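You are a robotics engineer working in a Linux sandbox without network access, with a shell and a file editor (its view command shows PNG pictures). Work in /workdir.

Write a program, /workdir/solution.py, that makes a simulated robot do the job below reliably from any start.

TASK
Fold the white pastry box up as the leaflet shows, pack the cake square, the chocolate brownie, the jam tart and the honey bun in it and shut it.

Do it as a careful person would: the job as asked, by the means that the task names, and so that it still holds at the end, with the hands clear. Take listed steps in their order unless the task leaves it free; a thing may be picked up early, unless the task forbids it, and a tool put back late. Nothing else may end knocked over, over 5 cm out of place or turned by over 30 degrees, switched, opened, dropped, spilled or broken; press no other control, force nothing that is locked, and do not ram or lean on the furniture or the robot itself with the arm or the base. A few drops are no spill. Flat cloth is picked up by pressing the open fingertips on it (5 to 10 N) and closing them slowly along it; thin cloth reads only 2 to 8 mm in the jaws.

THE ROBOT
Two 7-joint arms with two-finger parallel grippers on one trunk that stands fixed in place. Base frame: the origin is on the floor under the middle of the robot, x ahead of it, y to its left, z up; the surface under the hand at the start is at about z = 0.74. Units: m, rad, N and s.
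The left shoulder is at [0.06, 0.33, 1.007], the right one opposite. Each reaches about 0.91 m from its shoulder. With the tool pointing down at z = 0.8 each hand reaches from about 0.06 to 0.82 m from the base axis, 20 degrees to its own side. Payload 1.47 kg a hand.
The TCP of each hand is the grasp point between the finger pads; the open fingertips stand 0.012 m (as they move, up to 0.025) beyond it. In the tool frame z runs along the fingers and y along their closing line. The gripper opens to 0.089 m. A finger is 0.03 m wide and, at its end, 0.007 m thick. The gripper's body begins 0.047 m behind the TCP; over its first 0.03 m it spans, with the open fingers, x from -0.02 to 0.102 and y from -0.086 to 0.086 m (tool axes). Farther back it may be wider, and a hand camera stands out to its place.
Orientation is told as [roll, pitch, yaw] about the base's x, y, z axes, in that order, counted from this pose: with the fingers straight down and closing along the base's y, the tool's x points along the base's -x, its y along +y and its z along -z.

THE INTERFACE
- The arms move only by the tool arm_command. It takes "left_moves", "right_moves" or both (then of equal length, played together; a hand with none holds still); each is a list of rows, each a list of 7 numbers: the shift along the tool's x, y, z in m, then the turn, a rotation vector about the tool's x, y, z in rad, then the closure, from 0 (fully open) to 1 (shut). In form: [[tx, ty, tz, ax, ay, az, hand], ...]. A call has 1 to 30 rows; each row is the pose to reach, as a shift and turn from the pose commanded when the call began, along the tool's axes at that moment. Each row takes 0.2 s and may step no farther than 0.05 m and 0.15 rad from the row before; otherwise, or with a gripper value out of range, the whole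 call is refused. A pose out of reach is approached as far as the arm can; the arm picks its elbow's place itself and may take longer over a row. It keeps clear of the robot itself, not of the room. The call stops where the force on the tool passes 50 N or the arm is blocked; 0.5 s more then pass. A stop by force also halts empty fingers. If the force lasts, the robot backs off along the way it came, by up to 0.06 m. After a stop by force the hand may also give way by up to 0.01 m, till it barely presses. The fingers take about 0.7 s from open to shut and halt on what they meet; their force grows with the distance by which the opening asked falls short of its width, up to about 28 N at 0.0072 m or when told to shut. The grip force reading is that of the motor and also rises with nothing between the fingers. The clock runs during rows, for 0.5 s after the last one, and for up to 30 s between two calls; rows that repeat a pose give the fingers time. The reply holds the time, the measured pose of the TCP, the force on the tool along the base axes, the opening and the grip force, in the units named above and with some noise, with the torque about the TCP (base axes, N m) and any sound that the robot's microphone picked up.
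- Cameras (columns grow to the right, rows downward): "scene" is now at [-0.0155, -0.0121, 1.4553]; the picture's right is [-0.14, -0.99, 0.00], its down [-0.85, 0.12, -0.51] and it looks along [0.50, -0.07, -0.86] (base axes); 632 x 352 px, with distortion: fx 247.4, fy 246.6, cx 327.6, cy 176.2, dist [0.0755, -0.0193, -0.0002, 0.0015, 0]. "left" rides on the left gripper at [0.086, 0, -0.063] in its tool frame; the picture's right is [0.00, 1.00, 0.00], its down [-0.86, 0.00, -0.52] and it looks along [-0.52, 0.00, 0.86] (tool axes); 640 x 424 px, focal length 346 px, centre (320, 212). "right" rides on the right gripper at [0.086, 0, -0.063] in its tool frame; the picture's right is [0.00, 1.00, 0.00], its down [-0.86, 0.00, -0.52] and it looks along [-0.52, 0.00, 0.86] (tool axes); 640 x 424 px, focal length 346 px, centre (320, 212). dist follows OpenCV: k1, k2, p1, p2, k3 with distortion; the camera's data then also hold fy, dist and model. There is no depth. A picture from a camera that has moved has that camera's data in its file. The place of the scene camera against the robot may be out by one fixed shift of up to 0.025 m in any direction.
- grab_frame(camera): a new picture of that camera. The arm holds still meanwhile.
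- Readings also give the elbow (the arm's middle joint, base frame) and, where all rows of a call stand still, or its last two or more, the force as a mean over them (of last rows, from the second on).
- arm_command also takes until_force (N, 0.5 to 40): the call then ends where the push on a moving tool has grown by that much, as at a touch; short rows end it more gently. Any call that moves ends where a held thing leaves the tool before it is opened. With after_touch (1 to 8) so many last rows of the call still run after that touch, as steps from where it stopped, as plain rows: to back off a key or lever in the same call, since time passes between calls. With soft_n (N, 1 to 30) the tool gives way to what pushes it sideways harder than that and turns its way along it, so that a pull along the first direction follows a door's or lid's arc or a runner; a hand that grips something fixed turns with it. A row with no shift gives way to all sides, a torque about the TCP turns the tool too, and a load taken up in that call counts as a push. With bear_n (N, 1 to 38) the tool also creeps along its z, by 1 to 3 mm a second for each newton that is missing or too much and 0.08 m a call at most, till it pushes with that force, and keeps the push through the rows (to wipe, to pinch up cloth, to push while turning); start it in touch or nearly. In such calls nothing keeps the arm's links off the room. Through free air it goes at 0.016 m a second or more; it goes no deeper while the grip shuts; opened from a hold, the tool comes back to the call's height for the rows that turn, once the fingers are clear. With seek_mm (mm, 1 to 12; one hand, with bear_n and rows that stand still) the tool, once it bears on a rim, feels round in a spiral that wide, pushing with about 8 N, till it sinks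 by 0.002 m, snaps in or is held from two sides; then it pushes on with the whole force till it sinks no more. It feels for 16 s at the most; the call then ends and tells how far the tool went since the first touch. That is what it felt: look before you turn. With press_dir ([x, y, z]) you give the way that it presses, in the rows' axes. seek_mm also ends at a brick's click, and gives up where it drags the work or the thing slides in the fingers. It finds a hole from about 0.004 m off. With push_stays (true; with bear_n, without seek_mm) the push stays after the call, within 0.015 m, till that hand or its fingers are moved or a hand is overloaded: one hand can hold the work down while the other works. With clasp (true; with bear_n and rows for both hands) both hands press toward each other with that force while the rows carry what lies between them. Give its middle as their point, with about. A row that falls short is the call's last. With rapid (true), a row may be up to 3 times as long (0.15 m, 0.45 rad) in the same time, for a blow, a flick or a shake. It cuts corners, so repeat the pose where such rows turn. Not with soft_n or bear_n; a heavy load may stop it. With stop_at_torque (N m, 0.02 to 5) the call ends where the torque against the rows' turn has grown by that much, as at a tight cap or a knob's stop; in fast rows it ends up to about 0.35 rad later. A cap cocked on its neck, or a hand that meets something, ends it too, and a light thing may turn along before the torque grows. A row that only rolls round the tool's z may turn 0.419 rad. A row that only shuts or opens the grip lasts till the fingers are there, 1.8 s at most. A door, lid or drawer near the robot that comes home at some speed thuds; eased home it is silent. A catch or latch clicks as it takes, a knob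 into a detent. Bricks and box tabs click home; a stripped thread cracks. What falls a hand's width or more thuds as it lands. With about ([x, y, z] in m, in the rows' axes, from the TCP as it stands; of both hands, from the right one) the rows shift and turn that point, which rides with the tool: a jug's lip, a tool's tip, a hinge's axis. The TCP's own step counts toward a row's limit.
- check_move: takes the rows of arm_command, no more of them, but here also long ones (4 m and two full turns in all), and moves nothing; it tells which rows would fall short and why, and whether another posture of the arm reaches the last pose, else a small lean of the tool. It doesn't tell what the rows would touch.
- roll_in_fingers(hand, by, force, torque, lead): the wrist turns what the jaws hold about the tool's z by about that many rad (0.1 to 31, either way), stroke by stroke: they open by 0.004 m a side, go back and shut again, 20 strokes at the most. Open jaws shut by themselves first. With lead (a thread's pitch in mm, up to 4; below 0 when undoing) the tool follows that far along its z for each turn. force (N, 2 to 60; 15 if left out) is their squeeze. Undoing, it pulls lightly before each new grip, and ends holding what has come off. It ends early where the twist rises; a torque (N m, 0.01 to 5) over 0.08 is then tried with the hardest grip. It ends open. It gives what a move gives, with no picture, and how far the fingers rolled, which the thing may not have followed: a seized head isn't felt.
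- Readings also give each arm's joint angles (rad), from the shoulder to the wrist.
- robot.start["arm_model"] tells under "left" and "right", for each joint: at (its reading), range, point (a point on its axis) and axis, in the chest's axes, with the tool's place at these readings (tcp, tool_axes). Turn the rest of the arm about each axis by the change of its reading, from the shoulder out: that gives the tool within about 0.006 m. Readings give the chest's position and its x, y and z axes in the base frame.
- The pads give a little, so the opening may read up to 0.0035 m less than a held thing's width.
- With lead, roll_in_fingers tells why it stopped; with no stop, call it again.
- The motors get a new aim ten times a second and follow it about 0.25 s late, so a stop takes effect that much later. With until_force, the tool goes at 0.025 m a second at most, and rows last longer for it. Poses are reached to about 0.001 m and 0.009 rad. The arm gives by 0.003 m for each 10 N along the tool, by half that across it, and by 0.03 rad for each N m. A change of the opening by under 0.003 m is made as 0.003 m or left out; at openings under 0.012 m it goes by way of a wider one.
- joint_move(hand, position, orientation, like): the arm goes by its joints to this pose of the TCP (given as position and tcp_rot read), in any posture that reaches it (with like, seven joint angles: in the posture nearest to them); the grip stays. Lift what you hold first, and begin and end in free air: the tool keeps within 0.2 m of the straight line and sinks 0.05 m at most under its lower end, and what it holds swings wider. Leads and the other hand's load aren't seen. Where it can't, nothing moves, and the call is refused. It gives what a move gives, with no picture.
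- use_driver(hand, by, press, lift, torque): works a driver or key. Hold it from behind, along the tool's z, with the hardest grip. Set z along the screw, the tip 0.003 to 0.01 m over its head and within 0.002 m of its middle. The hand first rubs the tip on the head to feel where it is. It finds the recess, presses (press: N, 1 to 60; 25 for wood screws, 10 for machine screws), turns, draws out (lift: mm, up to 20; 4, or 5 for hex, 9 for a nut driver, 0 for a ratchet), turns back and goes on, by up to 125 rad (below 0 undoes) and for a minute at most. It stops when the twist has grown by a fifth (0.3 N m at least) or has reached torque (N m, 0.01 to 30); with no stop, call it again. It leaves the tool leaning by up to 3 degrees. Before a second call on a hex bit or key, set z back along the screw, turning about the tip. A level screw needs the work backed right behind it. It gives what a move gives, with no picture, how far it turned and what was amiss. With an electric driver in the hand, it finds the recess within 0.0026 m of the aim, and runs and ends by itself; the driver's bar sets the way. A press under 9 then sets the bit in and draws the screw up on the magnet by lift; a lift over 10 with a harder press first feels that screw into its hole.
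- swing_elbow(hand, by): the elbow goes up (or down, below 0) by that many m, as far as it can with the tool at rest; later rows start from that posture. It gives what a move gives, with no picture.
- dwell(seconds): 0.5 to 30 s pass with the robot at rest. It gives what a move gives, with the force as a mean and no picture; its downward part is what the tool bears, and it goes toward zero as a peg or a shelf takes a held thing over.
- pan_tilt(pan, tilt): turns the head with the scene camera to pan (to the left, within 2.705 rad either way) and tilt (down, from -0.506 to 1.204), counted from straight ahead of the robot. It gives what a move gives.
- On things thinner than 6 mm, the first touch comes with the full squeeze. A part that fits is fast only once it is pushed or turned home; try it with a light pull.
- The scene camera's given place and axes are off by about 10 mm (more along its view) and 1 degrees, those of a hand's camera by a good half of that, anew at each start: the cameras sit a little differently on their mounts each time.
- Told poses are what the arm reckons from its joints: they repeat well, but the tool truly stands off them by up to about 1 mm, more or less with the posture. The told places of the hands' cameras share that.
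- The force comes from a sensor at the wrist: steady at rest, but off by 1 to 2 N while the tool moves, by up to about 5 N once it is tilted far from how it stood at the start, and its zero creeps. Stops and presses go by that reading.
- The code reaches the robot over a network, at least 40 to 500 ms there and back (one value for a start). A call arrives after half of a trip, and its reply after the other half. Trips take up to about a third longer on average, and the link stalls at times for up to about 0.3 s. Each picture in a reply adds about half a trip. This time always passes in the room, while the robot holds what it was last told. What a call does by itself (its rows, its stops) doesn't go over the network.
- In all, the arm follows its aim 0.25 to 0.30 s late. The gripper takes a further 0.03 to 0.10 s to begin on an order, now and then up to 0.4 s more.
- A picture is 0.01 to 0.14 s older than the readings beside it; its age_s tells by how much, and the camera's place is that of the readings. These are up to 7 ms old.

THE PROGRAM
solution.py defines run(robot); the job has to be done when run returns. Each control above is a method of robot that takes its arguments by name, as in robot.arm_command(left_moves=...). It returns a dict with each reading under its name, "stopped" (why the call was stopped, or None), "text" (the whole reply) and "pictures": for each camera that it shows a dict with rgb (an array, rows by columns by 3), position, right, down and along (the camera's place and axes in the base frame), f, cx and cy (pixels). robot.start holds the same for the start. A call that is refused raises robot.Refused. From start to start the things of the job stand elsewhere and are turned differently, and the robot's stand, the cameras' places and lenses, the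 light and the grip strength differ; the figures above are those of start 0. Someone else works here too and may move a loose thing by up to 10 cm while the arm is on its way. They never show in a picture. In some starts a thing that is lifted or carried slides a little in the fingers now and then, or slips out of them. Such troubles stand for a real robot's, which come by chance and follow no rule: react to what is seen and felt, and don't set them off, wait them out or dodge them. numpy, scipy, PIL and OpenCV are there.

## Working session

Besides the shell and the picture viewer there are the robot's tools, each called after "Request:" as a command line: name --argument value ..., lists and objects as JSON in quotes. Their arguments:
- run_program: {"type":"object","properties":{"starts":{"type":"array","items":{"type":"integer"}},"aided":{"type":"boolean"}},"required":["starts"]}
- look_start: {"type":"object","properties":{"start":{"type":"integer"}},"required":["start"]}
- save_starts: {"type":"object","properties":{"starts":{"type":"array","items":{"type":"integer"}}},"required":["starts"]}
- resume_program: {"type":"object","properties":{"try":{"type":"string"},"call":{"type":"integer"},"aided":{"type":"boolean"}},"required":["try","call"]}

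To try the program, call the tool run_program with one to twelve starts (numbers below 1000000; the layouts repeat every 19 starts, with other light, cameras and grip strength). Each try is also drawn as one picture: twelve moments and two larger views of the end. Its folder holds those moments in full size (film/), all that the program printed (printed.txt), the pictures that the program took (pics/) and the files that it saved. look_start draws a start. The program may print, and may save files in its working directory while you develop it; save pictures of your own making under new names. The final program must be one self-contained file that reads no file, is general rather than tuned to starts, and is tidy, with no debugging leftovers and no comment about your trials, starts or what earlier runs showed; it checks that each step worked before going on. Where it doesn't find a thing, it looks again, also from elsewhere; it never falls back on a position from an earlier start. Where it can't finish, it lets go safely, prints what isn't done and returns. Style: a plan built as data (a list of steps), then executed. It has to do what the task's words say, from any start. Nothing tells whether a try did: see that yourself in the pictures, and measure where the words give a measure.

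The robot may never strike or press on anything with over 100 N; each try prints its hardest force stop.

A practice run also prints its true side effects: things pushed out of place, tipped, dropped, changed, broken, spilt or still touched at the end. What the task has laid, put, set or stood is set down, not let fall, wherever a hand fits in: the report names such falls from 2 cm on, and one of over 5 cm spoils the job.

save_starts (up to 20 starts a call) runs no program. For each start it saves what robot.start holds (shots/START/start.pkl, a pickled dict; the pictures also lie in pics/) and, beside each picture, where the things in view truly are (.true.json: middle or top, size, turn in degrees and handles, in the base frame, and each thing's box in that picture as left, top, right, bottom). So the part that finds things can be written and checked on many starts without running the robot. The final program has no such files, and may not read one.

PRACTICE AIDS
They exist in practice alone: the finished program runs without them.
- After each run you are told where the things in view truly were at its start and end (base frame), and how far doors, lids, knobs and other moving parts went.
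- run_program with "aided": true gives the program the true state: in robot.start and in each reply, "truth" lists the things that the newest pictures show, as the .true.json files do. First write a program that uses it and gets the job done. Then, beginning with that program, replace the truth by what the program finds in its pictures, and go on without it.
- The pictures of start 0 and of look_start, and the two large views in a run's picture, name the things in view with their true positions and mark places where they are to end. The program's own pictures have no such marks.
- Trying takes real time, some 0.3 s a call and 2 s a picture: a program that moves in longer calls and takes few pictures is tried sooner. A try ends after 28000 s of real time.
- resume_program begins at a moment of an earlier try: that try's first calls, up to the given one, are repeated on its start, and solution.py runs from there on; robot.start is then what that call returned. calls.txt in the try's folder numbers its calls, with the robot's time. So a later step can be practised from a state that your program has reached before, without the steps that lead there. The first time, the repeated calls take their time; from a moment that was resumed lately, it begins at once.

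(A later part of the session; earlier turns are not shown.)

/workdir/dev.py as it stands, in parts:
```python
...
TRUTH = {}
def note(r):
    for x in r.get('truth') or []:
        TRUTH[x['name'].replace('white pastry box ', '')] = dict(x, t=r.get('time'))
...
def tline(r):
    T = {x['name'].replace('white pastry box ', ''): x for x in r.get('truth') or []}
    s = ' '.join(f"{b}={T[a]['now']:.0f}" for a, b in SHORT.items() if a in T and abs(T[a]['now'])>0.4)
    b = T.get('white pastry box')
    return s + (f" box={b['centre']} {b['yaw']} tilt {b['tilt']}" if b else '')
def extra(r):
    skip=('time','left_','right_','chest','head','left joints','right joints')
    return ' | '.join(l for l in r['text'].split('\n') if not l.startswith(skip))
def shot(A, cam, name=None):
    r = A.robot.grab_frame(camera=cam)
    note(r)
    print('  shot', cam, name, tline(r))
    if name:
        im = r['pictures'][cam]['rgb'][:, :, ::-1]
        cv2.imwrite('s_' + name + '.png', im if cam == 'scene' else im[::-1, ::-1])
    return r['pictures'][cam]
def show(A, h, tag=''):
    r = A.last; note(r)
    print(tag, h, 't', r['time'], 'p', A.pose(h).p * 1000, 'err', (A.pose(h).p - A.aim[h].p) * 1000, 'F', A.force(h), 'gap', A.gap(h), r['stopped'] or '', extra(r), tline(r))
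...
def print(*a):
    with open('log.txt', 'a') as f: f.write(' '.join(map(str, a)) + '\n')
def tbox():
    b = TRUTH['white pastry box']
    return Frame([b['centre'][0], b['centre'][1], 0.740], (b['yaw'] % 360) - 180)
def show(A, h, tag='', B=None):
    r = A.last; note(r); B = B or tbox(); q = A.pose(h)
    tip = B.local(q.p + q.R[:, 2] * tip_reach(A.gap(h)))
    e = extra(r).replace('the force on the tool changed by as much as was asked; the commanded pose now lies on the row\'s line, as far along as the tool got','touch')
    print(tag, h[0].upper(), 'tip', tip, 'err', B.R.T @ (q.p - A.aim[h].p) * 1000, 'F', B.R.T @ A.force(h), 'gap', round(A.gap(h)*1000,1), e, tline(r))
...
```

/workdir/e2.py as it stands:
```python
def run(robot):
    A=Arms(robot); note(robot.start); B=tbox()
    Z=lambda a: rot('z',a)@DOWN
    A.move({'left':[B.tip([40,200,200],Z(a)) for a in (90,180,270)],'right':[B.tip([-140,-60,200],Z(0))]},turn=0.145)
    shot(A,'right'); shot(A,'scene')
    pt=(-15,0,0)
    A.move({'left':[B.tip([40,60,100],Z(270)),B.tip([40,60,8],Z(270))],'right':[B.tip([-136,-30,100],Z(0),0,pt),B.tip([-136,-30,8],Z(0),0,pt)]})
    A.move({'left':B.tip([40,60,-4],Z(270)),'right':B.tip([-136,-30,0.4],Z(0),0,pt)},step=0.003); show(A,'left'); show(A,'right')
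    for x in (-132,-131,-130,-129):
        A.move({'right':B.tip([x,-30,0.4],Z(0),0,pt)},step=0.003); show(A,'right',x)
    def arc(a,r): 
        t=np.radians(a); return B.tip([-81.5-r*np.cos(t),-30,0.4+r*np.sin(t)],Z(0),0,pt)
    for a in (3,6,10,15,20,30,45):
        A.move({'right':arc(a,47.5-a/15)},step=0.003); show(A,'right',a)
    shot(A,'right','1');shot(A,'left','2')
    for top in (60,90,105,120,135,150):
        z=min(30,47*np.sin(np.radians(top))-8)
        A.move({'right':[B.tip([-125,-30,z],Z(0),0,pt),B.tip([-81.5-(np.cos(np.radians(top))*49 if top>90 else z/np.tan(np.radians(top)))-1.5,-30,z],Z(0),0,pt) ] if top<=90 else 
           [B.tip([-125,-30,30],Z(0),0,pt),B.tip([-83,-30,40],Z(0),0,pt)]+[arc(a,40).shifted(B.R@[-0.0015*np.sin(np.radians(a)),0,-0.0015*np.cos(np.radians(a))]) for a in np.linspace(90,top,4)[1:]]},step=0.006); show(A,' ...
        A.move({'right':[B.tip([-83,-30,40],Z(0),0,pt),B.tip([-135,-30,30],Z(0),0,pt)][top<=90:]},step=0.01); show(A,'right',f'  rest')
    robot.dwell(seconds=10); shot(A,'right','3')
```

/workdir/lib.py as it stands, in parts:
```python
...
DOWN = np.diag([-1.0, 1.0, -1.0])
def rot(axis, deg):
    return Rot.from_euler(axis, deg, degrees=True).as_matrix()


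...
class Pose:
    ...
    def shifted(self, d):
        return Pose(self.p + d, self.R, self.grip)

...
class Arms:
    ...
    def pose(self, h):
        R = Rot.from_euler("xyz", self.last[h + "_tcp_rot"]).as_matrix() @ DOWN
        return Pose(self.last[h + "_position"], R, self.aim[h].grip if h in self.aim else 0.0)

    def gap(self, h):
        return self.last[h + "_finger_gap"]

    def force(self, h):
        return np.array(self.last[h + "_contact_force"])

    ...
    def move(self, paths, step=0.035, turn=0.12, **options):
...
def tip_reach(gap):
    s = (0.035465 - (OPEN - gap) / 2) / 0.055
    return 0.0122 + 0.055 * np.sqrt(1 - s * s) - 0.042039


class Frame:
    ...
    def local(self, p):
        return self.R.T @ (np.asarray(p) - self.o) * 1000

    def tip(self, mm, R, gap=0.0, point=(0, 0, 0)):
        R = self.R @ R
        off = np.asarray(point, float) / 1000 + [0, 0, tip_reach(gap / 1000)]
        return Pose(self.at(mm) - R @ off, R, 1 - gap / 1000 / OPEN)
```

```bash
cd /workdir; cat runs/007*/log.txt | cut -c1-200
```

```text
  shot right None  box=[0.375, -0.214, 0.741] 179.0 tilt 0
  shot scene None  box=[0.375, -0.214, 0.741] 179.0 tilt 0
 L tip [39.9 58.7  2.3] err [ 0.9 -1.3  6.3] F [-1.7  2.5  9.5] gap 0.0   box=[0.376, -0.214, 0.741] 179.0 tilt 0
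 R tip [-151.7  -30.     0.4] err [ 0.3  0.1 -0. ] F [-0.3 -0.   0.3] gap 0.0   box=[0.376, -0.214, 0.741] 179.0 tilt 0
-132 R tip [-148.4  -30.7    0.6] err [-0.4 -0.7  0.2] F [ 0.1 -0.2  0.1] gap 0.0   box=[0.376, -0.214, 0.741] 179.0 tilt 0
-131 R tip [-147.6  -30.6    0.7] err [-0.6 -0.6  0.3] F [ 0.  -0.1  0.3] gap 0.0   box=[0.376, -0.214, 0.741] 179.0 tilt 0
-130 R tip [-146.6  -30.5    0.9] err [-0.6 -0.4  0.5] F [-0.2  0.1  0.3] gap 0.0   box=[0.376, -0.214, 0.741] 179.0 tilt 0
-129 R tip [-145.  -30.   -0.] err [ 0.  -0.  -0.4] F [-1.5 -0.2  0.8] gap 0.0   box=[0.376, -0.214, 0.741] 179.0 tilt 0
3 R tip [-145.1  -30.2    2.3] err [-0.4 -0.2 -0.6] F [-0.2  0.1  0.2] gap 0.0   box=[0.376, -0.214, 0.741] 179.0 tilt 0
6 R tip [-144.2  -30.1    5.8] err [ 0.1 -0.1  0.5] F [-0.2 -0.3  0.1] gap 0.0   box=[0.376, -0.214, 0.741] 179.0 tilt 0
10 R tip [-143.7  -30.1    8.3] err [-0.1 -0.1 -0.3] F [-0.1  0.2  0.3] gap 0.0   box=[0.376, -0.214, 0.741] 179.0 tilt 0
15 R tip [-142.9  -28.9   12.6] err [-0.5  0.1  0.1] F [-0.1 -0.1  0.6] gap 0.0   box=[0.376, -0.215, 0.741] 179.0 tilt 0
20 R tip [-140.5  -28.9   16.2] err [ 0.4  0.2 -0. ] F [-0.1 -0.3 -0.1] gap 0.0   box=[0.376, -0.215, 0.741] 179.0 tilt 0
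30 R tip [-137.   -28.7   23.2] err [-0.1  0.3  0. ] F [-0.2 -0.1 -0.1] gap 0.0   box=[0.376, -0.215, 0.741] 179.0 tilt 0
45 R tip [-129.2  -29.2   32.4] err [-0.2 -0.1  0.5] F [ 0.  -0.4  0. ] gap 0.0   box=[0.376, -0.215, 0.741] 179.0 tilt 0
  shot right 1  box=[0.376, -0.215, 0.741] 179.0 tilt 0
  shot left 2  box=[0.376, -0.215, 0.741] 179.0 tilt 0
top 60 R tip [-116.3  -29.7   29.9] err [ 0.  -0.7 -0.1] F [0.2 0.2 0.1] gap 0.0   box=[0.376, -0.215, 0.741] 179.0 tilt 0
  rest R tip [-151.5  -29.5   30. ] err [-0.5 -0.5 -0. ] F [0.6 0.1 0. ] gap 0.0   box=[0.376, -0.215, 0.741] 179.0 tilt 0
top 90 R tip [-99.2 -28.8  29.6] err [-0.1  0.2 -0.4] F [-0.1  0.3  0.3] gap 0.0   box=[0.376, -0.215, 0.741] 179.0 tilt 0
  rest R tip [-150.9  -29.3   30. ] err [ 0.1 -0.3 -0. ] F [ 0.  -0.2  0. ] gap 0.0   box=[0.376, -0.215, 0.741] 179.0 tilt 0
top 105 R tip [-88.7 -29.3  39.9] err [ 0.  -0.2  0.5] F [-0.   0.2  0.5] gap 0.0   box=[0.376, -0.215, 0.741] 179.0 tilt 0
  rest R tip [-150.7  -28.7   30.1] err [0.3 0.3 0.1] F [0.6 0.1 0.1] gap 0.0   box=[0.376, -0.215, 0.741] 179.0 tilt 0
top 120 R tip [-78.6 -29.5  35.9] err [ 0.2 -0.5  0.1] F [0. 0. 0.] gap 0.0   box=[0.376, -0.215, 0.741] 179.0 tilt 0
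  rest R tip [-151.1  -29.1   30.2] err [-0.1 -0.1  0.2] F [ 0.1 -0.1  0.2] gap 0.0   box=[0.376, -0.215, 0.741] 179.0 tilt 0
top 135 R tip [-70.5 -29.7  29.7] err [-0.2 -0.7 -0.1] F [-0.   0.5  0.3] gap 0.0   box=[0.376, -0.215, 0.741] 179.0 tilt 0
  rest R tip [-151.2  -28.8   30.4] err [-0.2  0.2  0.4] F [-0.2 -0.1  0.2] gap 0.0   box=[0.376, -0.215, 0.741] 179.0 tilt 0
top 150 R tip [-64.2 -29.6  21.7] err [-0.6 -0.5 -0. ] F [-0.1  0.2  0.3] gap 0.0   box=[0.376, -0.215, 0.741] 179.0 tilt 0
  rest R tip [-151.1  -29.6   30.2] err [-0.1 -0.6  0.2] F [-0.2  0.1  0.2] gap 0.0   box=[0.376, -0.215, 0.741] 179.0 tilt 0
  shot right 3  box=[0.376, -0.215, 0.741] 179.0 tilt 0
```

```bash
cd /workdir; python3 - <<'EOF'
s=open('e2.py').read()
s=s.replace("B.tip([40,60,-4],Z(270))","B.tip([40,60,-9],Z(270))").replace("(-132,-131,-130,-129)","(-130,-128,-126,-124.5)").replace("47.5-a/15","43").replace("(3,6,10,15,20,30,45)","(2,4,6,10,15,20,30,45)")
open('e2.py','w').write(s)
EOF
./mk e2.py
```

```text
(no output)
```

Request:
run_program --starts '[5]' --aided true

```text
start 5: the program ran to its end; ended at 70 s after 34 calls; force stops 0; side effects: bake box is still touched; picture: runs/008_start5/film.png
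truly, at the start (base frame, m): white pastry box middle [0.375, -0.214, 0.741], turned 179.0 degrees; cake square middle [0.36, 0.121, 0.752], turned 99.0 degrees; white pastry box inside top [0.375, -0.215, 0.743], turned 179.0 degrees; chocolate brownie middle [0.517, 0.07, 0.751], turned -48.0 degrees; jam tart middle [0.524, 0.187, 0.75], turned -27.0 degrees; honey bun middle [0.266, 0.071, 0.752], turned -99.0 degrees; white pastry box left side middle [0.482, -0.216, 0.741], turned to 0.0 degrees (shut 90.0, open 0.0); white pastry box front wall middle [0.377, -0.102, 0.741], turned to -0.0 degrees (shut 90.0, open 0.0); white pastry box left front ear middle [0.483, -0.103, 0.741], turned to -0.0 degrees (shut 90.0, open 0.0); white pastry box back wall middle [0.373, -0.325, 0.741], turned to -0.0 degrees (shut 90.0, open 0.0); white pastry box wall top middle [0.378, -0.074, 0.741], turned to -0.0 degrees (shut 90.0, open 0.0); white pastry box left back ear middle [0.479, -0.326, 0.741], turned to 0.0 degrees (shut 90.0, open 0.0); white pastry box right side middle [0.269, -0.212, 0.741], turned to 0.0 degrees (shut 90.0, open 0.0); folded yellow t-shirt middle [0.36, 0.351, 0.77], turned -89.0 degrees; t-shirt leaflet middle [0.689, 0.25, 0.873], turned -90.0 degrees; box leaflet middle [0.656, -0.287, 0.873], turned -94.0 degrees
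truly, at the end (base frame, m): white pastry box middle [0.378, -0.217, 0.741], turned 179.0 degrees; cake square middle [0.36, 0.121, 0.752], turned 99.0 degrees; white pastry box inside top [0.378, -0.218, 0.743], turned 179.0 degrees; chocolate brownie middle [0.517, 0.07, 0.751], turned -48.0 degrees; jam tart middle [0.524, 0.187, 0.75], turned -27.0 degrees; honey bun middle [0.266, 0.071, 0.752], turned -99.0 degrees; white pastry box front wall middle [0.38, -0.105, 0.742], turned to 0.0 degrees (shut 90.0, open 0.0); white pastry box right side middle [0.272, -0.215, 0.742], turned to 1.0 degrees (shut 90.0, open 0.0); white pastry box left front ear middle [0.486, -0.106, 0.742], turned to 0.0 degrees (shut 90.0, open 0.0); white pastry box left side middle [0.485, -0.218, 0.742], turned to 0.0 degrees (shut 90.0, open 0.0); white pastry box wall top middle [0.381, -0.078, 0.742], turned to -0.0 degrees (shut 90.0, open 0.0); white pastry box right back ear middle [0.271, -0.326, 0.742], turned to 0.0 degrees (shut 90.0, open 0.0); white pastry box inner wall middle [0.381, -0.05, 0.742], turned to -0.0 degrees (shut 90.0, open 0.0); white pastry box right front ear middle [0.274, -0.102, 0.742], turned to 0.0 degrees (shut 90.0, open 0.0); white pastry box back wall middle [0.377, -0.328, 0.741], turned to 0.0 degrees (shut 90.0, open 0.0); white pastry box left back ear middle [0.483, -0.329, 0.742], turned to 0.0 degrees (shut 90.0, open 0.0)
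truly, parts that move: white pastry box left side turns from 90 (shut) to 0 (open) degrees: 0 at the start, 0 to 0 on the way, 0 at the end; white pastry box front wall turns from 90 (shut) to 0 (open) degrees: -0 at the start, -0 to -0 on the way, 0 at the end; white pastry box left front ear turns from 90 (shut) to 0 (open) degrees: -0 at the start, -0 to -0 on the way, 0 at the end; white pastry box back wall turns from 90 (shut) to 0 (open) degrees: -0 at the start, -0 to -0 on the way, 0 at the end; white pastry box wall top turns from 90 (shut) to 0 (open) degrees: -0 at the start, -0 to -0 on the way, -0 at the end; white pastry box left back ear turns from 90 (shut) to 0 (open) degrees: 0 at the start, 0 to 0 on the way, 0 at the end; white pastry box right side turns from 90 (shut) to 0 (open) degrees: 0 at the start, 0 to 3.7 on the way, 1 at the end; white pastry box inner wall turns from 90 (shut) to 0 (open) degrees: 0 at the start, 0 to 0 on the way, -0 at the end
```

```bash
cd /workdir; cat runs/008*/log.txt | cut -c1-200
```

```text
  shot right None  box=[0.375, -0.214, 0.741] 179.0 tilt 0
  shot scene None  box=[0.375, -0.214, 0.741] 179.0 tilt 0
 L tip [40.  58.9  2.3] err [ 1.9 -2.1 11.3] F [-3.5  5.5 16.9] gap 0.0   box=[0.377, -0.215, 0.741] 179.0 tilt 0
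 R tip [-153.7  -29.3    0.5] err [-0.6 -0.3  0.1] F [-0.   0.3  0.3] gap 0.0   box=[0.377, -0.215, 0.741] 179.0 tilt 0
-130 R tip [-147.4  -29.9    0.8] err [-0.3 -0.8  0.4] F [-0.1 -0.3  0.1] gap 0.0   box=[0.377, -0.215, 0.741] 179.0 tilt 0
-128 R tip [-145.5  -29.2   -0. ] err [-0.4 -0.2 -0.4] F [-0.4 -0.2  0.4] gap 0.0   box=[0.377, -0.215, 0.741] 179.0 tilt 0
-126 R tip [-145.4  -29.1   -0. ] err [-2.2 -0.1 -0.4] F [-3.4 -1.5  1.5] gap 0.0   box=[0.377, -0.215, 0.741] 179.0 tilt 0
-124.5 R tip [-144.6  -28.1    0.1] err [-2.8  0.  -0.3] F [-5.9 -2.8  2.6] gap 0.0   box=[0.377, -0.216, 0.741] 179.0 tilt 0
2 R tip [-145.2  -28.6    1.6] err [-2.4 -0.5 -0.3] F [-4.3 -2.  -0.4] gap 0.0  Rs=2 box=[0.378, -0.216, 0.741] 179.0 tilt 0
4 R tip [-144.9  -28.6    2.6] err [-2.3 -0.4 -0.8] F [-3.6 -2.  -0.5] gap 0.0  Rs=3 box=[0.378, -0.216, 0.741] 179.0 tilt 0
6 R tip [-144.6  -28.4    4.3] err [-2.2 -0.3 -0.6] F [-2.9 -0.5 -0.7] gap 0.0  Rs=4 box=[0.378, -0.216, 0.741] 179.0 tilt 0
10 R tip [-141.4  -28.1    7.9] err [ 0.4 -0.   0. ] F [-0.4  0.1  0.2] gap 0.0  Rs=1 box=[0.378, -0.216, 0.741] 179.0 tilt 0
15 R tip [-140.8  -27.8   11.7] err [0.2 0.3 0.1] F [-0.2 -0.3  0.3] gap 0.0  Rs=1 box=[0.378, -0.216, 0.741] 179.0 tilt 0
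20 R tip [-140.1  -28.4   15.3] err [-0.2 -0.3  0.2] F [-0.2  0.1  0.3] gap 0.0  Rs=1 box=[0.378, -0.216, 0.741] 179.0 tilt 0
30 R tip [-137.2  -27.7   22. ] err [-0.5  0.4  0.1] F [-0.4 -0.2  0.4] gap 0.0  Rs=1 box=[0.378, -0.216, 0.741] 179.0 tilt 0
45 R tip [-130.   -27.8   31.1] err [-0.1  0.3  0.3] F [0.2 0.3 0.2] gap 0.0  Rs=1 box=[0.378, -0.216, 0.741] 179.0 tilt 0
  shot right 1 Rs=1 box=[0.378, -0.216, 0.741] 179.0 tilt 0
  shot left 2 Rs=1 box=[0.378, -0.216, 0.741] 179.0 tilt 0
top 60 R tip [-119.   -28.1   30.2] err [-0.6  0.1  0.2] F [-0.1 -0.1  0.1] gap 0.0  Rs=1 box=[0.378, -0.216, 0.741] 179.0 tilt 0
  rest R tip [-153.5  -27.8   30.3] err [-0.5  0.3  0.3] F [-0.1 -0.3  0.3] gap 0.0  Rs=1 box=[0.378, -0.216, 0.741] 179.0 tilt 0
top 90 R tip [-101.5  -28.4   30.6] err [-0.4 -0.3  0.6] F [-0.2  0.2  0.1] gap 0.0  Rs=1 box=[0.378, -0.216, 0.741] 179.0 tilt 0
  rest R tip [-153.3  -27.8   29.4] err [-0.3  0.3 -0.6] F [0.1 0.1 0.2] gap 0.0  Rs=1 box=[0.378, -0.216, 0.741] 179.0 tilt 0
top 105 R tip [-90.9 -28.7  39.4] err [-0.2 -0.5 -0. ] F [-0.1  0.2  0.1] gap 0.0  Rs=1 box=[0.378, -0.216, 0.741] 179.0 tilt 0
  rest R tip [-153.6  -27.9   30.4] err [-0.6  0.2  0.4] F [-0.1  0.2  0.1] gap 0.0  Rs=1 box=[0.378, -0.216, 0.741] 179.0 tilt 0
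top 120 R tip [-81.1 -28.8  35.9] err [-0.3 -0.7  0.1] F [-0.3  0.1  0.1] gap 0.0  Rs=1 box=[0.378, -0.216, 0.741] 179.0 tilt 0
  rest R tip [-153.2  -27.9   29.9] err [-0.2  0.2 -0.1] F [-0.   0.2  0.2] gap 0.0  Rs=1 box=[0.378, -0.216, 0.741] 179.0 tilt 0
top 135 R tip [-72.6 -28.6  29.6] err [-0.2 -0.5 -0.2] F [-0.2  0.1  0. ] gap 0.0  Rs=1 box=[0.378, -0.216, 0.741] 179.0 tilt 0
  rest R tip [-153.3  -27.2   30.2] err [-0.3 -0.1  0.2] F [-0.1  0.2  0.6] gap 0.0  Rs=1 box=[0.378, -0.217, 0.741] 179.0 tilt 0
top 150 R tip [-66.2 -27.3  21.8] err [-0.5 -0.2  0.1] F [0.  0.  0.3] gap 0.0  Rs=1 box=[0.378, -0.217, 0.741] 179.0 tilt 0
  rest R tip [-153.   -27.2   29.6] err [ 0.  -0.1 -0.4] F [0.  0.  0.3] gap 0.0  Rs=1 box=[0.378, -0.217, 0.741] 179.0 tilt 0
  shot right 3 Rs=1 box=[0.378, -0.217, 0.741] 179.0 tilt 0
```

```bash
cd /workdir; cat > e2.py <<'EOF'
def run(robot):
    A=Arms(robot); note(robot.start); B=tbox()
    Z=lambda a: rot('z',a)@DOWN
    A.move({'left':[B.tip([40,200,200],Z(a)) for a in (90,180,270)],'right':[B.tip([-140,-60,200],Z(0))]},turn=0.145)
    shot(A,'right'); shot(A,'scene')
    pt=(-15,0,0)
    A.move({'left':[B.tip([40,40,100],Z(270)),B.tip([40,40,8],Z(270))],'right':[B.tip([-136,-30,100],Z(0),0,pt),B.tip([-136,-30,8],Z(0),0,pt)]})
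    A.move({'left':B.tip([40,40,-11],Z(270)),'right':B.tip([-136,-30,0.2],Z(0),0,pt)},step=0.003); show(A,'left'); show(A,'right')
    B=tbox()
    def arc(a,r,R=Z(0),gap=0,pt=pt): 
        t=np.radians(a); return B.tip([-81.5-r*np.cos(t),-30,0.2+r*np.sin(t)],R,gap,pt)
    A.move({'right':arc(0,41)},step=0.003); show(A,'right')
    A.move({'right':[arc(a,41) for a in (4,8,12,16,20,25)]},step=0.006); show(A,'right','25')
    show(A,'left')
    A.move({'right':A.pose('right').shifted([-0.02,0,0])}); show(A,'right','rest')
    shot(A,'right','1')
    if TRUTH['right side']['now']<3:
        R=rot('y',-12)@Z(-90); pp=(0,44.45,0)
        A.move({'right':[B.tip([-150,-30,60],Z(0)),B.tip([-140,-30,30],R,88.9,pp)]})
        B=tbox()
        A.move({'right':[B.tip([-136,-30,10],R,88.9,pp),B.tip([-136,-30,0.9],R,88.9,pp)]},step=0.005); show(A,'right')
        A.move({'right':arc(0,41,R,88.9,pp).shifted([0,0,0.0007])},step=0.003); show(A,'right')
        A.move({'right':[arc(a,41,R,88.9,pp).shifted([0,0,0.0007]) for a in (4,8,12,16,20,25)]},step=0.006); show(A,'right','25')
        A.move({'right':A.pose('right').shifted([-0.02,0,0])}); show(A,'right','rest')
        shot(A,'right','2')
EOF
./mk e2.py
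```

```text
(no output)
```

Request:
run_program --starts '[5]' --aided true

```text
start 5: the program ran to its end; ended at 28 s after 16 calls; force stops 0; side effects: bake box is still touched; picture: runs/009_start5/film.png
truly, at the start (base frame, m): white pastry box middle [0.375, -0.214, 0.741], turned 179.0 degrees; cake square middle [0.36, 0.121, 0.752], turned 99.0 degrees; white pastry box inside top [0.375, -0.215, 0.743], turned 179.0 degrees; chocolate brownie middle [0.517, 0.07, 0.751], turned -48.0 degrees; jam tart middle [0.524, 0.187, 0.75], turned -27.0 degrees; honey bun middle [0.266, 0.071, 0.752], turned -99.0 degrees; white pastry box left side middle [0.482, -0.216, 0.741], turned to 0.0 degrees (shut 90.0, open 0.0); white pastry box front wall middle [0.377, -0.102, 0.741], turned to -0.0 degrees (shut 90.0, open 0.0); white pastry box left front ear middle [0.483, -0.103, 0.741], turned to -0.0 degrees (shut 90.0, open 0.0); white pastry box back wall middle [0.373, -0.325, 0.741], turned to -0.0 degrees (shut 90.0, open 0.0); white pastry box wall top middle [0.378, -0.074, 0.741], turned to -0.0 degrees (shut 90.0, open 0.0); white pastry box left back ear middle [0.479, -0.326, 0.741], turned to 0.0 degrees (shut 90.0, open 0.0); white pastry box right side middle [0.269, -0.212, 0.741], turned to 0.0 degrees (shut 90.0, open 0.0); folded yellow t-shirt middle [0.36, 0.351, 0.77], turned -89.0 degrees; t-shirt leaflet middle [0.689, 0.25, 0.873], turned -90.0 degrees; box leaflet middle [0.656, -0.287, 0.873], turned -94.0 degrees
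truly, at the end (base frame, m): white pastry box middle [0.381, -0.216, 0.741], turned 179.0 degrees; cake square middle [0.36, 0.121, 0.752], turned 99.0 degrees; white pastry box inside top [0.381, -0.218, 0.743], turned 179.0 degrees; chocolate brownie middle [0.517, 0.07, 0.751], turned -48.0 degrees; jam tart middle [0.524, 0.187, 0.75], turned -27.0 degrees; honey bun middle [0.266, 0.071, 0.752], turned -99.0 degrees; white pastry box left side middle [0.487, -0.217, 0.742], turned to 0.0 degrees (shut 90.0, open 0.0); white pastry box front wall middle [0.382, -0.105, 0.742], turned to 0.0 degrees (shut 90.0, open 0.0); white pastry box left front ear middle [0.488, -0.105, 0.742], turned to 0.0 degrees (shut 90.0, open 0.0); white pastry box wall top middle [0.382, -0.077, 0.742], turned to -0.0 degrees (shut 90.0, open 0.0); white pastry box right side middle [0.274, -0.215, 0.742], turned to 0.3 degrees (shut 90.0, open 0.0); white pastry box inner wall middle [0.382, -0.05, 0.742], turned to -0.0 degrees (shut 90.0, open 0.0); white pastry box back wall middle [0.38, -0.328, 0.741], turned to 0.0 degrees (shut 90.0, open 0.0); white pastry box right front ear middle [0.276, -0.103, 0.742], turned to 0.0 degrees (shut 90.0, open 0.0); white pastry box left back ear middle [0.486, -0.328, 0.742], turned to 0.0 degrees (shut 90.0, open 0.0); white pastry box right back ear middle [0.274, -0.326, 0.742], turned to 0.0 degrees (shut 90.0, open 0.0)
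truly, parts that move: white pastry box left side turns from 90 (shut) to 0 (open) degrees: 0 at the start, 0 to 0 on the way, 0 at the end; white pastry box front wall turns from 90 (shut) to 0 (open) degrees: -0 at the start, -0 to -0 on the way, 0 at the end; white pastry box left front ear turns from 90 (shut) to 0 (open) degrees: -0 at the start, -0 to -0 on the way, 0 at the end; white pastry box back wall turns from 90 (shut) to 0 (open) degrees: -0 at the start, -0 to -0 on the way, 0 at the end; white pastry box wall top turns from 90 (shut) to 0 (open) degrees: -0 at the start, -0 to -0 on the way, -0 at the end; white pastry box left back ear turns from 90 (shut) to 0 (open) degrees: 0 at the start, 0 to 0 on the way, 0 at the end; white pastry box right side turns from 90 (shut) to 0 (open) degrees: 0 at the start, 0 to 0.3 on the way, 0.3 at the end; white pastry box inner wall turns from 90 (shut) to 0 (open) degrees: 0 at the start, 0 to 0 on the way, -0 at the end
```

```bash
cd /workdir; cat runs/009*/log.txt | cut -c1-200; cat runs/009*/calls.txt | tail -3
```

```text
  shot right None  box=[0.375, -0.214, 0.741] 179.0 tilt 0
  shot scene None  box=[0.375, -0.214, 0.741] 179.0 tilt 0
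 L tip [40.3 38.9  2.3] err [ 1.2 -2.  13.3] F [-4.6  6.1 20. ] gap 0.0   box=[0.376, -0.215, 0.741] 179.0 tilt 0
 R tip [-152.5  -29.     0.4] err [-0.5  0.1  0.2] F [-0.2 -0.1  0.5] gap 0.0   box=[0.376, -0.215, 0.741] 179.0 tilt 0
 R tip [-144.9  -29.4   -0. ] err [-4.2 -0.3 -0.2] F [-7.7 -1.5  3.2] gap 0.0   box=[0.379, -0.216, 0.741] 179.0 tilt 0
25 R tip [-138.8  -29.2   17.5] err [-0.1 -0.  -0. ] F [-0.2  0.2  0.3] gap 0.0   box=[0.381, -0.216, 0.741] 179.0 tilt 0
 L tip [38.7 38.7  2.2] err [ 4.5 -3.  13.2] F [ 0.3  1.9 17.3] gap 0.0   box=[0.381, -0.216, 0.741] 179.0 tilt 0
rest R tip [-158.4  -29.7   17.3] err [ 0.4 -0.2 -0.2] F [-0.1 -0.2  0. ] gap 0.0   box=[0.381, -0.216, 0.741] 179.0 tilt 0
  shot right 1  box=[0.381, -0.216, 0.741] 179.0 tilt 0
 R tip [-158.5  -23.1   37. ] err [22.9  6.5 45.6] F [-0.4  0.1  0.2] gap 88.9 right hand out of reach, approached as far as the arm can: row 6 (row 6: joint 2, 4 at its end (1 is at the shoulder); sh
 R tip [-152.4  -11.5   34.9] err [15.5 18.1 43.5] F [ 0.  -0.4  0.1] gap 88.9   box=[0.381, -0.216, 0.741] 179.0 tilt 0
25 R tip [-149.6   -5.    51.7] err [14.4 24.6 43. ] F [0.1 0.  0.4] gap 88.9   box=[0.381, -0.216, 0.741] 179.0 tilt 0
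rest R tip [-174.2    5.7   94.5] err [-3.4 12.6 42.7] F [0.  0.  0.3] gap 88.9   box=[0.381, -0.216, 0.741] 179.0 tilt 0
  shot right 2  box=[0.381, -0.216, 0.741] 179.0 tilt 0
14 25.4 s arm_command
15 28.1 s arm_command
16 28.2 s grab_frame
```

```bash
cd /workdir; cat > e2.py <<'EOF'
def run(robot):
    A=Arms(robot); note(robot.start); B=tbox()
    Z=lambda a: rot('z',a)@DOWN
    A.move({'left':[B.tip([40,200,200],Z(a)) for a in (90,180,270)],'right':[B.tip([-140,-60,200],Z(0))]},turn=0.145)
    shot(A,'right'); shot(A,'scene')
    A.move({'left':[B.tip([40,70,100],Z(270)),B.tip([40,70,8],Z(270))]})
    A.move({'left':B.tip([40,70,-16],Z(270))},step=0.003); show(A,'left')
    def trial(tag,R,gap,pt,F,dz,n):
        B=tbox(); print('---',tag)
        T=lambda x,z: B.tip([x,-50,z],R,gap,pt)
        A.move({'right':[T(-140,40),T(-136,8)]})
        A.move({'right':T(-136,-5)},step=0.002,until_force=2); show(A,'right','floor')
        A.move({'right':A.aim['right'].shifted([0,0,0.0005])})
        d=B.R@[1,0,0]
        A.move({'right':A.aim['right'].shifted(d*0.015)},step=0.002,until_force=2); show(A,'right','edge')
        A.move({'right':A.aim['right'].shifted(d*F*0.0005)},step=0.002); show(A,'right','push')
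        a=A.aim['right']; z=0
        for i in range(n):
            z+=dz
            A.move({'right':a.shifted(d*(49.4-np.sqrt(49.4**2-z*z))/1000+[0,0,z/1000])},step=0.01); show(A,'right',z)
        A.move({'right':A.pose('right').shifted(-d*0.015)}); show(A,'right','rest')
        A.move({'right':[T(-140,50)]})
        A.move({'right':[T(-120,50),T(-120,-1)]},step=0.01)
        A.move({'right':[T(-120,50)]}); show(A,'right','flattened')
    trial('pad 5',rot('y',-5)@Z(-90),88.9,(0,44.45,0),6,3,5)
    trial('pad 15',rot('y',-15)@Z(-90),88.9,(0,44.45,0),6,3,5)
    trial('pad 15 fast',rot('y',-15)@Z(-90),88.9,(0,44.45,0),6,15,1)
    trial('narrow',Z(0),0,(-15,0,0),6,3,5)
    trial('narrow tilt',rot('y',-2)@Z(0),0,(-15,0,0),6,3,5)
EOF
sed -i 's/rot(.y.,-5)@Z(-90),88.9,(0,44.45,0)/rot("y",-5)@Z(-90),88.9,(0,-44.45,0)/; s/rot(.y.,-15)@Z(-90),88.9,(0,44.45,0)/rot("y",-15)@Z(-90),88.9,(0,-44.45,0)/' e2.py
python3 -c "
exec(open('lib.py').read())
R=rot('y',-15)@rot('z',-90)@DOWN; print(R.round(2))"
./mk e2.py
```

```text
[[-0.    0.97  0.26]
 [ 1.    0.    0.  ]
 [-0.    0.26 -0.97]]
```

Request:
run_program --starts '[15]' --aided true

```text
start 15: the program ran to its end; ended at 99 s after 72 calls; force stops 0; side effects: bake box is still touched; picture: runs/010_start15/film.png
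truly, at the start (base frame, m): white pastry box middle [0.503, -0.2, 0.741], turned 171.0 degrees; cake square middle [0.406, 0.163, 0.752], turned -89.0 degrees; white pastry box inside top [0.502, -0.202, 0.743], turned 171.0 degrees; chocolate brownie middle [0.362, 0.029, 0.751], turned -60.0 degrees; jam tart middle [0.579, 0.178, 0.75], turned -169.0 degrees; honey bun middle [0.487, 0.113, 0.752], turned 32.0 degrees; white pastry box left side middle [0.607, -0.217, 0.741], turned to 0.0 degrees (shut 90.0, open 0.0); white pastry box front wall middle [0.521, -0.09, 0.741], turned to -0.0 degrees (shut 90.0, open 0.0); white pastry box left front ear middle [0.625, -0.106, 0.741], turned to -0.0 degrees (shut 90.0, open 0.0); white pastry box back wall middle [0.484, -0.31, 0.741], turned to -0.0 degrees (shut 90.0, open 0.0); white pastry box left back ear middle [0.589, -0.327, 0.741], turned to 0.0 degrees (shut 90.0, open 0.0); white pastry box wall top middle [0.525, -0.063, 0.741], turned to -0.0 degrees (shut 90.0, open 0.0); box leaflet middle [0.762, -0.315, 0.873], turned -90.0 degrees; white pastry box right side middle [0.398, -0.183, 0.741], turned to 0.0 degrees (shut 90.0, open 0.0); white pastry box inner wall middle [0.53, -0.036, 0.741], turned to 0.0 degrees (shut 90.0, open 0.0); white pastry box right front ear middle [0.416, -0.072, 0.741], turned to -0.0 degrees (shut 90.0, open 0.0)
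truly, at the end (base frame, m): white pastry box middle [0.514, -0.203, 0.742], turned 170.0 degrees; cake square middle [0.406, 0.163, 0.752], turned -89.0 degrees; white pastry box inside top [0.514, -0.204, 0.743], turned 170.0 degrees; chocolate brownie middle [0.362, 0.029, 0.751], turned -60.0 degrees; jam tart middle [0.579, 0.178, 0.75], turned -169.0 degrees; honey bun middle [0.487, 0.113, 0.752], turned 32.0 degrees; white pastry box front wall middle [0.533, -0.093, 0.742], turned to 0.0 degrees (shut 90.0, open 0.0); white pastry box wall top middle [0.538, -0.065, 0.742], turned to -0.0 degrees (shut 90.0, open 0.0); white pastry box left front ear middle [0.638, -0.11, 0.742], turned to 0.0 degrees (shut 90.0, open 0.0); white pastry box right side middle [0.41, -0.185, 0.741], turned to -0.0 degrees (shut 90.0, open 0.0); white pastry box right back ear middle [0.391, -0.294, 0.742], turned to 1.4 degrees (shut 90.0, open 0.0); white pastry box left side middle [0.619, -0.221, 0.742], turned to 0.0 degrees (shut 90.0, open 0.0); white pastry box inner wall middle [0.542, -0.038, 0.742], turned to -0.0 degrees (shut 90.0, open 0.0); white pastry box right front ear middle [0.429, -0.074, 0.742], turned to 0.0 degrees (shut 90.0, open 0.0); white pastry box back wall middle [0.495, -0.312, 0.741], turned to -0.0 degrees (shut 90.0, open 0.0); white pastry box right lid wing middle [0.382, -0.404, 0.742], turned to 0.0 degrees (shut 90.0, open 0.0)
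truly, parts that move: white pastry box left side turns from 90 (shut) to 0 (open) degrees: 0 at the start, 0 to 0 on the way, 0 at the end; white pastry box front wall turns from 90 (shut) to 0 (open) degrees: -0 at the start, -0 to -0 on the way, 0 at the end; white pastry box left front ear turns from 90 (shut) to 0 (open) degrees: -0 at the start, -0 to -0 on the way, 0 at the end; white pastry box back wall turns from 90 (shut) to 0 (open) degrees: -0 at the start, -0 to -0 on the way, -0 at the end; white pastry box left back ear turns from 90 (shut) to 0 (open) degrees: 0 at the start, 0 to 0 on the way, 0 at the end; white pastry box wall top turns from 90 (shut) to 0 (open) degrees: -0 at the start, -0 to -0 on the way, -0 at the end; white pastry box right side turns from 90 (shut) to 0 (open) degrees: 0 at the start, -0.1 to 0 on the way, -0 at the end; white pastry box inner wall turns from 90 (shut) to 0 (open) degrees: 0 at the start, 0 to 0 on the way, -0 at the end
```

```bash
cd /workdir; cat runs/010*/log.txt | sed 's/stopped in row [0-9]* (right hand)://; s/tilt 0//' | cut -c1-170
```

```text
  shot right None  box=[0.503, -0.2, 0.741] 171.0 
  shot scene None  box=[0.503, -0.2, 0.741] 171.0 
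 L tip [41.4 69.9  2.1] err [ 2.5 -1.9 18.1] F [-7.8  4.8 24.8] gap 0.0   box=[0.504, -0.202, 0.741] 171.0 
--- pad 5
floor R tip [-92.1 -50.3   4. ] err [0. 0. 0.] F [-1.5 -0.3  3. ] gap 88.8  touch  box=[0.504, -0.202, 0.742] 171.0 
edge R tip [-90.8 -51.5   4.3] err [0. 0. 0.] F [ 0.5 -0.   1.7] gap 88.8  touch  box=[0.504, -0.202, 0.742] 170.0 
push R tip [-88.7 -52.3   4.3] err [-0.8 -0.8  0. ] F [-0.6 -0.8  1.5] gap 88.8   box=[0.504, -0.202, 0.742] 170.0 
3 R tip [-89.5 -52.    7.1] err [-0.8 -0.4 -0.2] F [-0.   0.1 -0.4] gap 88.8   box=[0.505, -0.202, 0.742] 170.0 
6 R tip [-88.6 -52.1  10.2] err [-0.2 -0.4 -0.1] F [ 0.  -0.2 -0.3] gap 88.8   box=[0.505, -0.202, 0.742] 170.0 
9 R tip [-88.6 -52.2  13.3] err [-0.7 -0.6  0. ] F [ 0.5 -0.3 -0.2] gap 88.8   box=[0.505, -0.202, 0.742] 170.0 
12 R tip [-87.3 -52.2  16.1] err [-0.  -0.6 -0.2] F [-0.1 -0.1 -0.4] gap 88.8   box=[0.505, -0.202, 0.741] 170.0 
15 R tip [-87.3 -52.4  19.1] err [-0.8 -0.8 -0.2] F [ 0.  -0.1 -0.1] gap 88.8   box=[0.505, -0.202, 0.742] 170.0 
rest R tip [-102.8  -52.9   18.4] err [-0.6 -0.2 -0.7] F [-0.   0.2 -0.3] gap 88.8   box=[0.505, -0.202, 0.742] 170.0 
flattened R tip [-78.4 -52.9  53.4] err [-0.7 -1.1 -0.4] F [-0.3 -0.1 -0.5] gap 88.8   box=[0.507, -0.202, 0.741] 170.0 
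--- pad 15
floor R tip [-93.1 -50.   13. ] err [0. 0. 0.] F [ 0.3  0.2 -0.2] gap 88.8  touch  box=[0.507, -0.202, 0.742] 170.0 
edge R tip [-93.1 -50.1  12.9] err [0. 0. 0.] F [-0.1 -0.1  0.6] gap 88.8  touch  box=[0.507, -0.202, 0.742] 170.0 
push R tip [-89.9 -50.1  13.1] err [0.1 0.  0.2] F [ 0.1 -0.1 -0.3] gap 88.8   box=[0.507, -0.202, 0.742] 170.0 
3 R tip [-90.2 -50.1  16.1] err [-0.2 -0.   0.2] F [ 0.1 -0.1 -0.5] gap 88.8   box=[0.507, -0.202, 0.742] 170.0 
6 R tip [-90.1 -50.4  19. ] err [-0.4 -0.3  0.1] F [ 0.2 -0.1 -0.5] gap 88.8   box=[0.507, -0.202, 0.742] 170.0 
9 R tip [-88.9 -50.3  22.3] err [ 0.4 -0.2  0.4] F [-0.   0.1 -0.4] gap 88.8   box=[0.507, -0.202, 0.742] 170.0 
12 R tip [-88.8 -50.3  25.3] err [-0.2 -0.2  0.4] F [-0.   0.1 -0.6] gap 88.8   box=[0.507, -0.202, 0.742] 170.0 
15 R tip [-87.8 -50.   28.8] err [-0.1  0.1  0.9] F [ 0.1 -0.1 -0.5] gap 88.8   box=[0.507, -0.202, 0.742] 170.0 
rest R tip [-102.5  -50.7   29.8] err [ 0.3 -0.8  1. ] F [-0.3  0.1 -0.6] gap 88.8   box=[0.507, -0.202, 0.742] 170.0 
flattened R tip [-80.8 -50.4  61.9] err [ 0.3 -0.6  0.4] F [ 0.   0.3 -0.5] gap 88.8   box=[0.511, -0.203, 0.742] 170.0 
--- pad 15 fast
floor R tip [-92.7 -50.3  13.2] err [0. 0. 0.] F [ 0.2  0.2 -0.3] gap 88.8  touch  box=[0.511, -0.203, 0.742] 170.0 
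edge R tip [-88.6 -50.8  13. ] err [0. 0. 0.] F [0.1 0.4 1. ] gap 88.8  touch  box=[0.511, -0.203, 0.742] 170.0 
push R tip [-85.6 -50.8  14.1] err [0.  0.  1.1] F [-0.3 -0.5  1.4] gap 88.8   box=[0.511, -0.203, 0.742] 170.0 
15 R tip [-83.1 -50.6  28.9] err [0.1 0.2 0.9] F [-0.   0.2 -0.4] gap 88.8   box=[0.511, -0.203, 0.742] 170.0 
rest R tip [-98.6 -50.9  28.9] err [ 0.5 -0.1  0. ] F [ 0.1 -0.1 -0.6] gap 88.8   box=[0.512, -0.203, 0.742] 170.0 
flattened R tip [-79.8 -50.5  62.1] err [ 0.2 -0.1  0.6] F [ 0.1  0.1 -0.5] gap 88.8   box=[0.514, -0.203, 0.742] 170.0 
--- narrow
floor R tip [-150.8  -50.5   -0.1] err [0. 0. 0.] F [-0.1 -0.1  0.6] gap 0.0  touch  box=[0.514, -0.203, 0.742] 170.0 
edge R tip [-148.3  -50.     0.1] err [0. 0. 0.] F [ 0.1  0.1 -0.2] gap 0.0  touch  box=[0.514, -0.203, 0.742] 170.0 
push R tip [-146.   -50.3   -0. ] err [-0.7 -0.3 -0.1] F [-0.   0.2 -0.3] gap 0.0   box=[0.514, -0.203, 0.742] 170.0 
3 R tip [-146.1  -50.2    3.6] err [-0.9 -0.2  0.5] F [-0.2 -0.  -0.1] gap 0.0   box=[0.514, -0.203, 0.742] 170.0 
6 R tip [-145.1  -50.6    6.8] err [-0.1 -0.6  0.7] F [ 0.   0.  -0.2] gap 0.0   box=[0.514, -0.203, 0.742] 170.0 
9 R tip [-145.2  -49.5    9.4] err [-0.7  0.6  0.3] F [-0.2  0.1 -0.1] gap 0.0   box=[0.514, -0.203, 0.742] 170.0 
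12 R tip [-143.9  -49.3   12.1] err [-0.   0.7  0. ] F [-0.2 -0.  -0.2] gap 0.0   box=[0.514, -0.203, 0.742] 170.0 
15 R tip [-143.8  -49.5   15.3] err [-0.8  0.5  0.2] F [ 0.   0.  -0.4] gap 0.0   box=[0.514, -0.203, 0.742] 170.0 
rest R tip [-158.9  -49.4   15.8] err [-0.2  0.2  0.5] F [-0.   0.1 -0.2] gap 0.0   box=[0.514, -0.203, 0.742] 170.0 
flattened R tip [-135.6  -49.7   50. ] err [-0.7  0.3 -0. ] F [ 0.1  0.  -0.2] gap 0.0  Rbe=1 box=[0.514, -0.203, 0.742] 170.0 
--- narrow tilt
floor R tip [-151.6  -49.9    0.5] err [0. 0. 0.] F [-0.1  0.1  0.3] gap 0.0  touch Rbe=1 box=[0.514, -0.203, 0.742] 170.0 
edge R tip [-148.3  -49.8    0.6] err [0. 0. 0.] F [-0.1  0.3 -0.1] gap 0.0  touch Rbe=1 box=[0.514, -0.203, 0.742] 170.0 
push R tip [-145.1  -50.1    0.7] err [ 0.2 -0.2  0.1] F [-0.2  0.3  0. ] gap 0.0  Rbe=1 box=[0.514, -0.203, 0.742] 170.0 
3 R tip [-145.4  -50.3    4. ] err [-0.2 -0.5  0.4] F [-0.2  0.1 -0.1] gap 0.0  Rbe=1 box=[0.514, -0.203, 0.742] 170.0 
6 R tip [-145.3  -50.1    7.1] err [-0.4 -0.3  0.5] F [-0.3  0.  -0.1] gap 0.0  Rbe=1 box=[0.514, -0.203, 0.742] 170.0 
9 R tip [-144.3  -50.1   10.4] err [ 0.2 -0.3  0.8] F [-0.3  0.   0. ] gap 0.0  Rbe=1 box=[0.514, -0.203, 0.742] 170.0 
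12 R tip [-144.3  -50.3   12.3] err [-0.4 -0.5 -0.3] F [-0.4 -0.1  0. ] gap 0.0  Rbe=1 box=[0.514, -0.203, 0.742] 170.0 
15 R tip [-143.3  -49.6   16.3] err [-0.3  0.2  0.7] F [-0.1  0.2  0. ] gap 0.0  Rbe=1 box=[0.514, -0.203, 0.742] 170.0 
rest R tip [-158.2  -49.5   16.5] err [0.1 0.1 0.2] F [0.1 0.1 0.1] gap 0.0  Rbe=1 box=[0.514, -0.203, 0.742] 170.0 
flattened R tip [-135.3  -50.3   50. ] err [-0.4 -0.2  0.5] F [-0.2 -0.  -0.2] gap 0.0  Rbe=1 box=[0.514, -0.203, 0.742] 170.0 
```

```bash
cd /workdir
cat >> dev.py <<'EOF'
Z=lambda a: rot('z',a)@DOWN
def brief(A,h,tag,B,pt=(0,0,0),keys=None):
    r=A.last; note(r); q=A.pose(h)
    tip=B.local(q.p+q.R@(np.array(pt)/1000+[0,0,tip_reach(A.gap(h))]))
    e=extra(r).replace('the force on the tool changed by as much as was asked; the commanded pose now lies on the row\'s line, as far along as the tool got','touch')
    b=tbox()
    print(tag,h[0].upper(),tip,'F',B.R.T@A.force(h),e[:150],tline(r).split('box=')[0],'d',B.local(b.o)[:2],round(b.yaw-B.yaw))
def press(A,h,want,n=3):
    for i in range(n):
        d=A.force(h)-want
        if np.linalg.norm(d)<1.2: break
        A.move({h:[A.aim[h].shifted(d*[0.0004,0.0004,0.00045])]*2})
EOF
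cat > e2.py <<'EOF'
def run(robot):
    A=Arms(robot); note(robot.start); B=tbox()
    A.move({'left':[B.tip([40,200,200],Z(a)) for a in (90,180,270)],'right':[B.tip([-140,-60,200],Z(0))]},turn=0.145)
    shot(A,'right'); shot(A,'scene')
    A.move({'left':[B.tip([40,50,100],Z(270)),B.tip([40,50,8],Z(270))]})
    A.move({'left':B.tip([40,50,0],Z(270))},step=0.003)
    press(A,'left',np.array([0,0,22.]),6); brief(A,'left','hold',B)
    def trial(tag,R,gap,pt,F,dz,n,z0):
        B=tbox(); print('---',tag); d=B.R@[1,0,0]
        T=lambda x,z: B.tip([x,-50,z],R,gap,pt)
        A.move({'right':[T(-140,40),T(-134,8)]})
        A.move({'right':[T(-134,z0)]*2},step=0.004); brief(A,'right','floor',B,pt)
        A.move({'right':[T(-129,z0)]*2},step=0.004); brief(A,'right','edge',B,pt)
        press(A,'right',-d*F+[0,0,0.3]);brief(A,'right','push',B,pt)
        a=A.aim['right']; z=0
        for i in range(n):
            z+=dz*(1+i//3)
            A.move({'right':a.shifted(d*(49.4-np.sqrt(49.4**2-z*z))/1000+[0,0,z/1000])},step=0.01); brief(A,'right',z,B,pt)
            if i>1 and TRUTH['right side']['now']<1: break
        A.move({'right':A.pose('right').shifted(-d*0.015)}); brief(A,'right','rest',B,pt)
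        A.move({'right':[T(-140,50)]})
        A.move({'right':[T(-120,50),T(-120,2)]},step=0.01)
        A.move({'right':[T(-120,50)]})
        press(A,'left',np.array([0,0,22.]),6)
    trial('pad 3',rot('y',-3)@Z(-90),88.9,(0,-44.45,0),5,1.5,7,0.4)
    trial('pad 3 8',rot('y',-3)@Z(-90),88.9,(0,-44.45,0),8,1.5,7,0.4)
    trial('narrow',Z(0),0,(-15,0,0),5,1.5,7,0.2)
    trial('narrow 8',Z(0),0,(-15,0,0),8,1.5,7,0.2)
EOF
./mk e2.py
```

```text
(no output)
```

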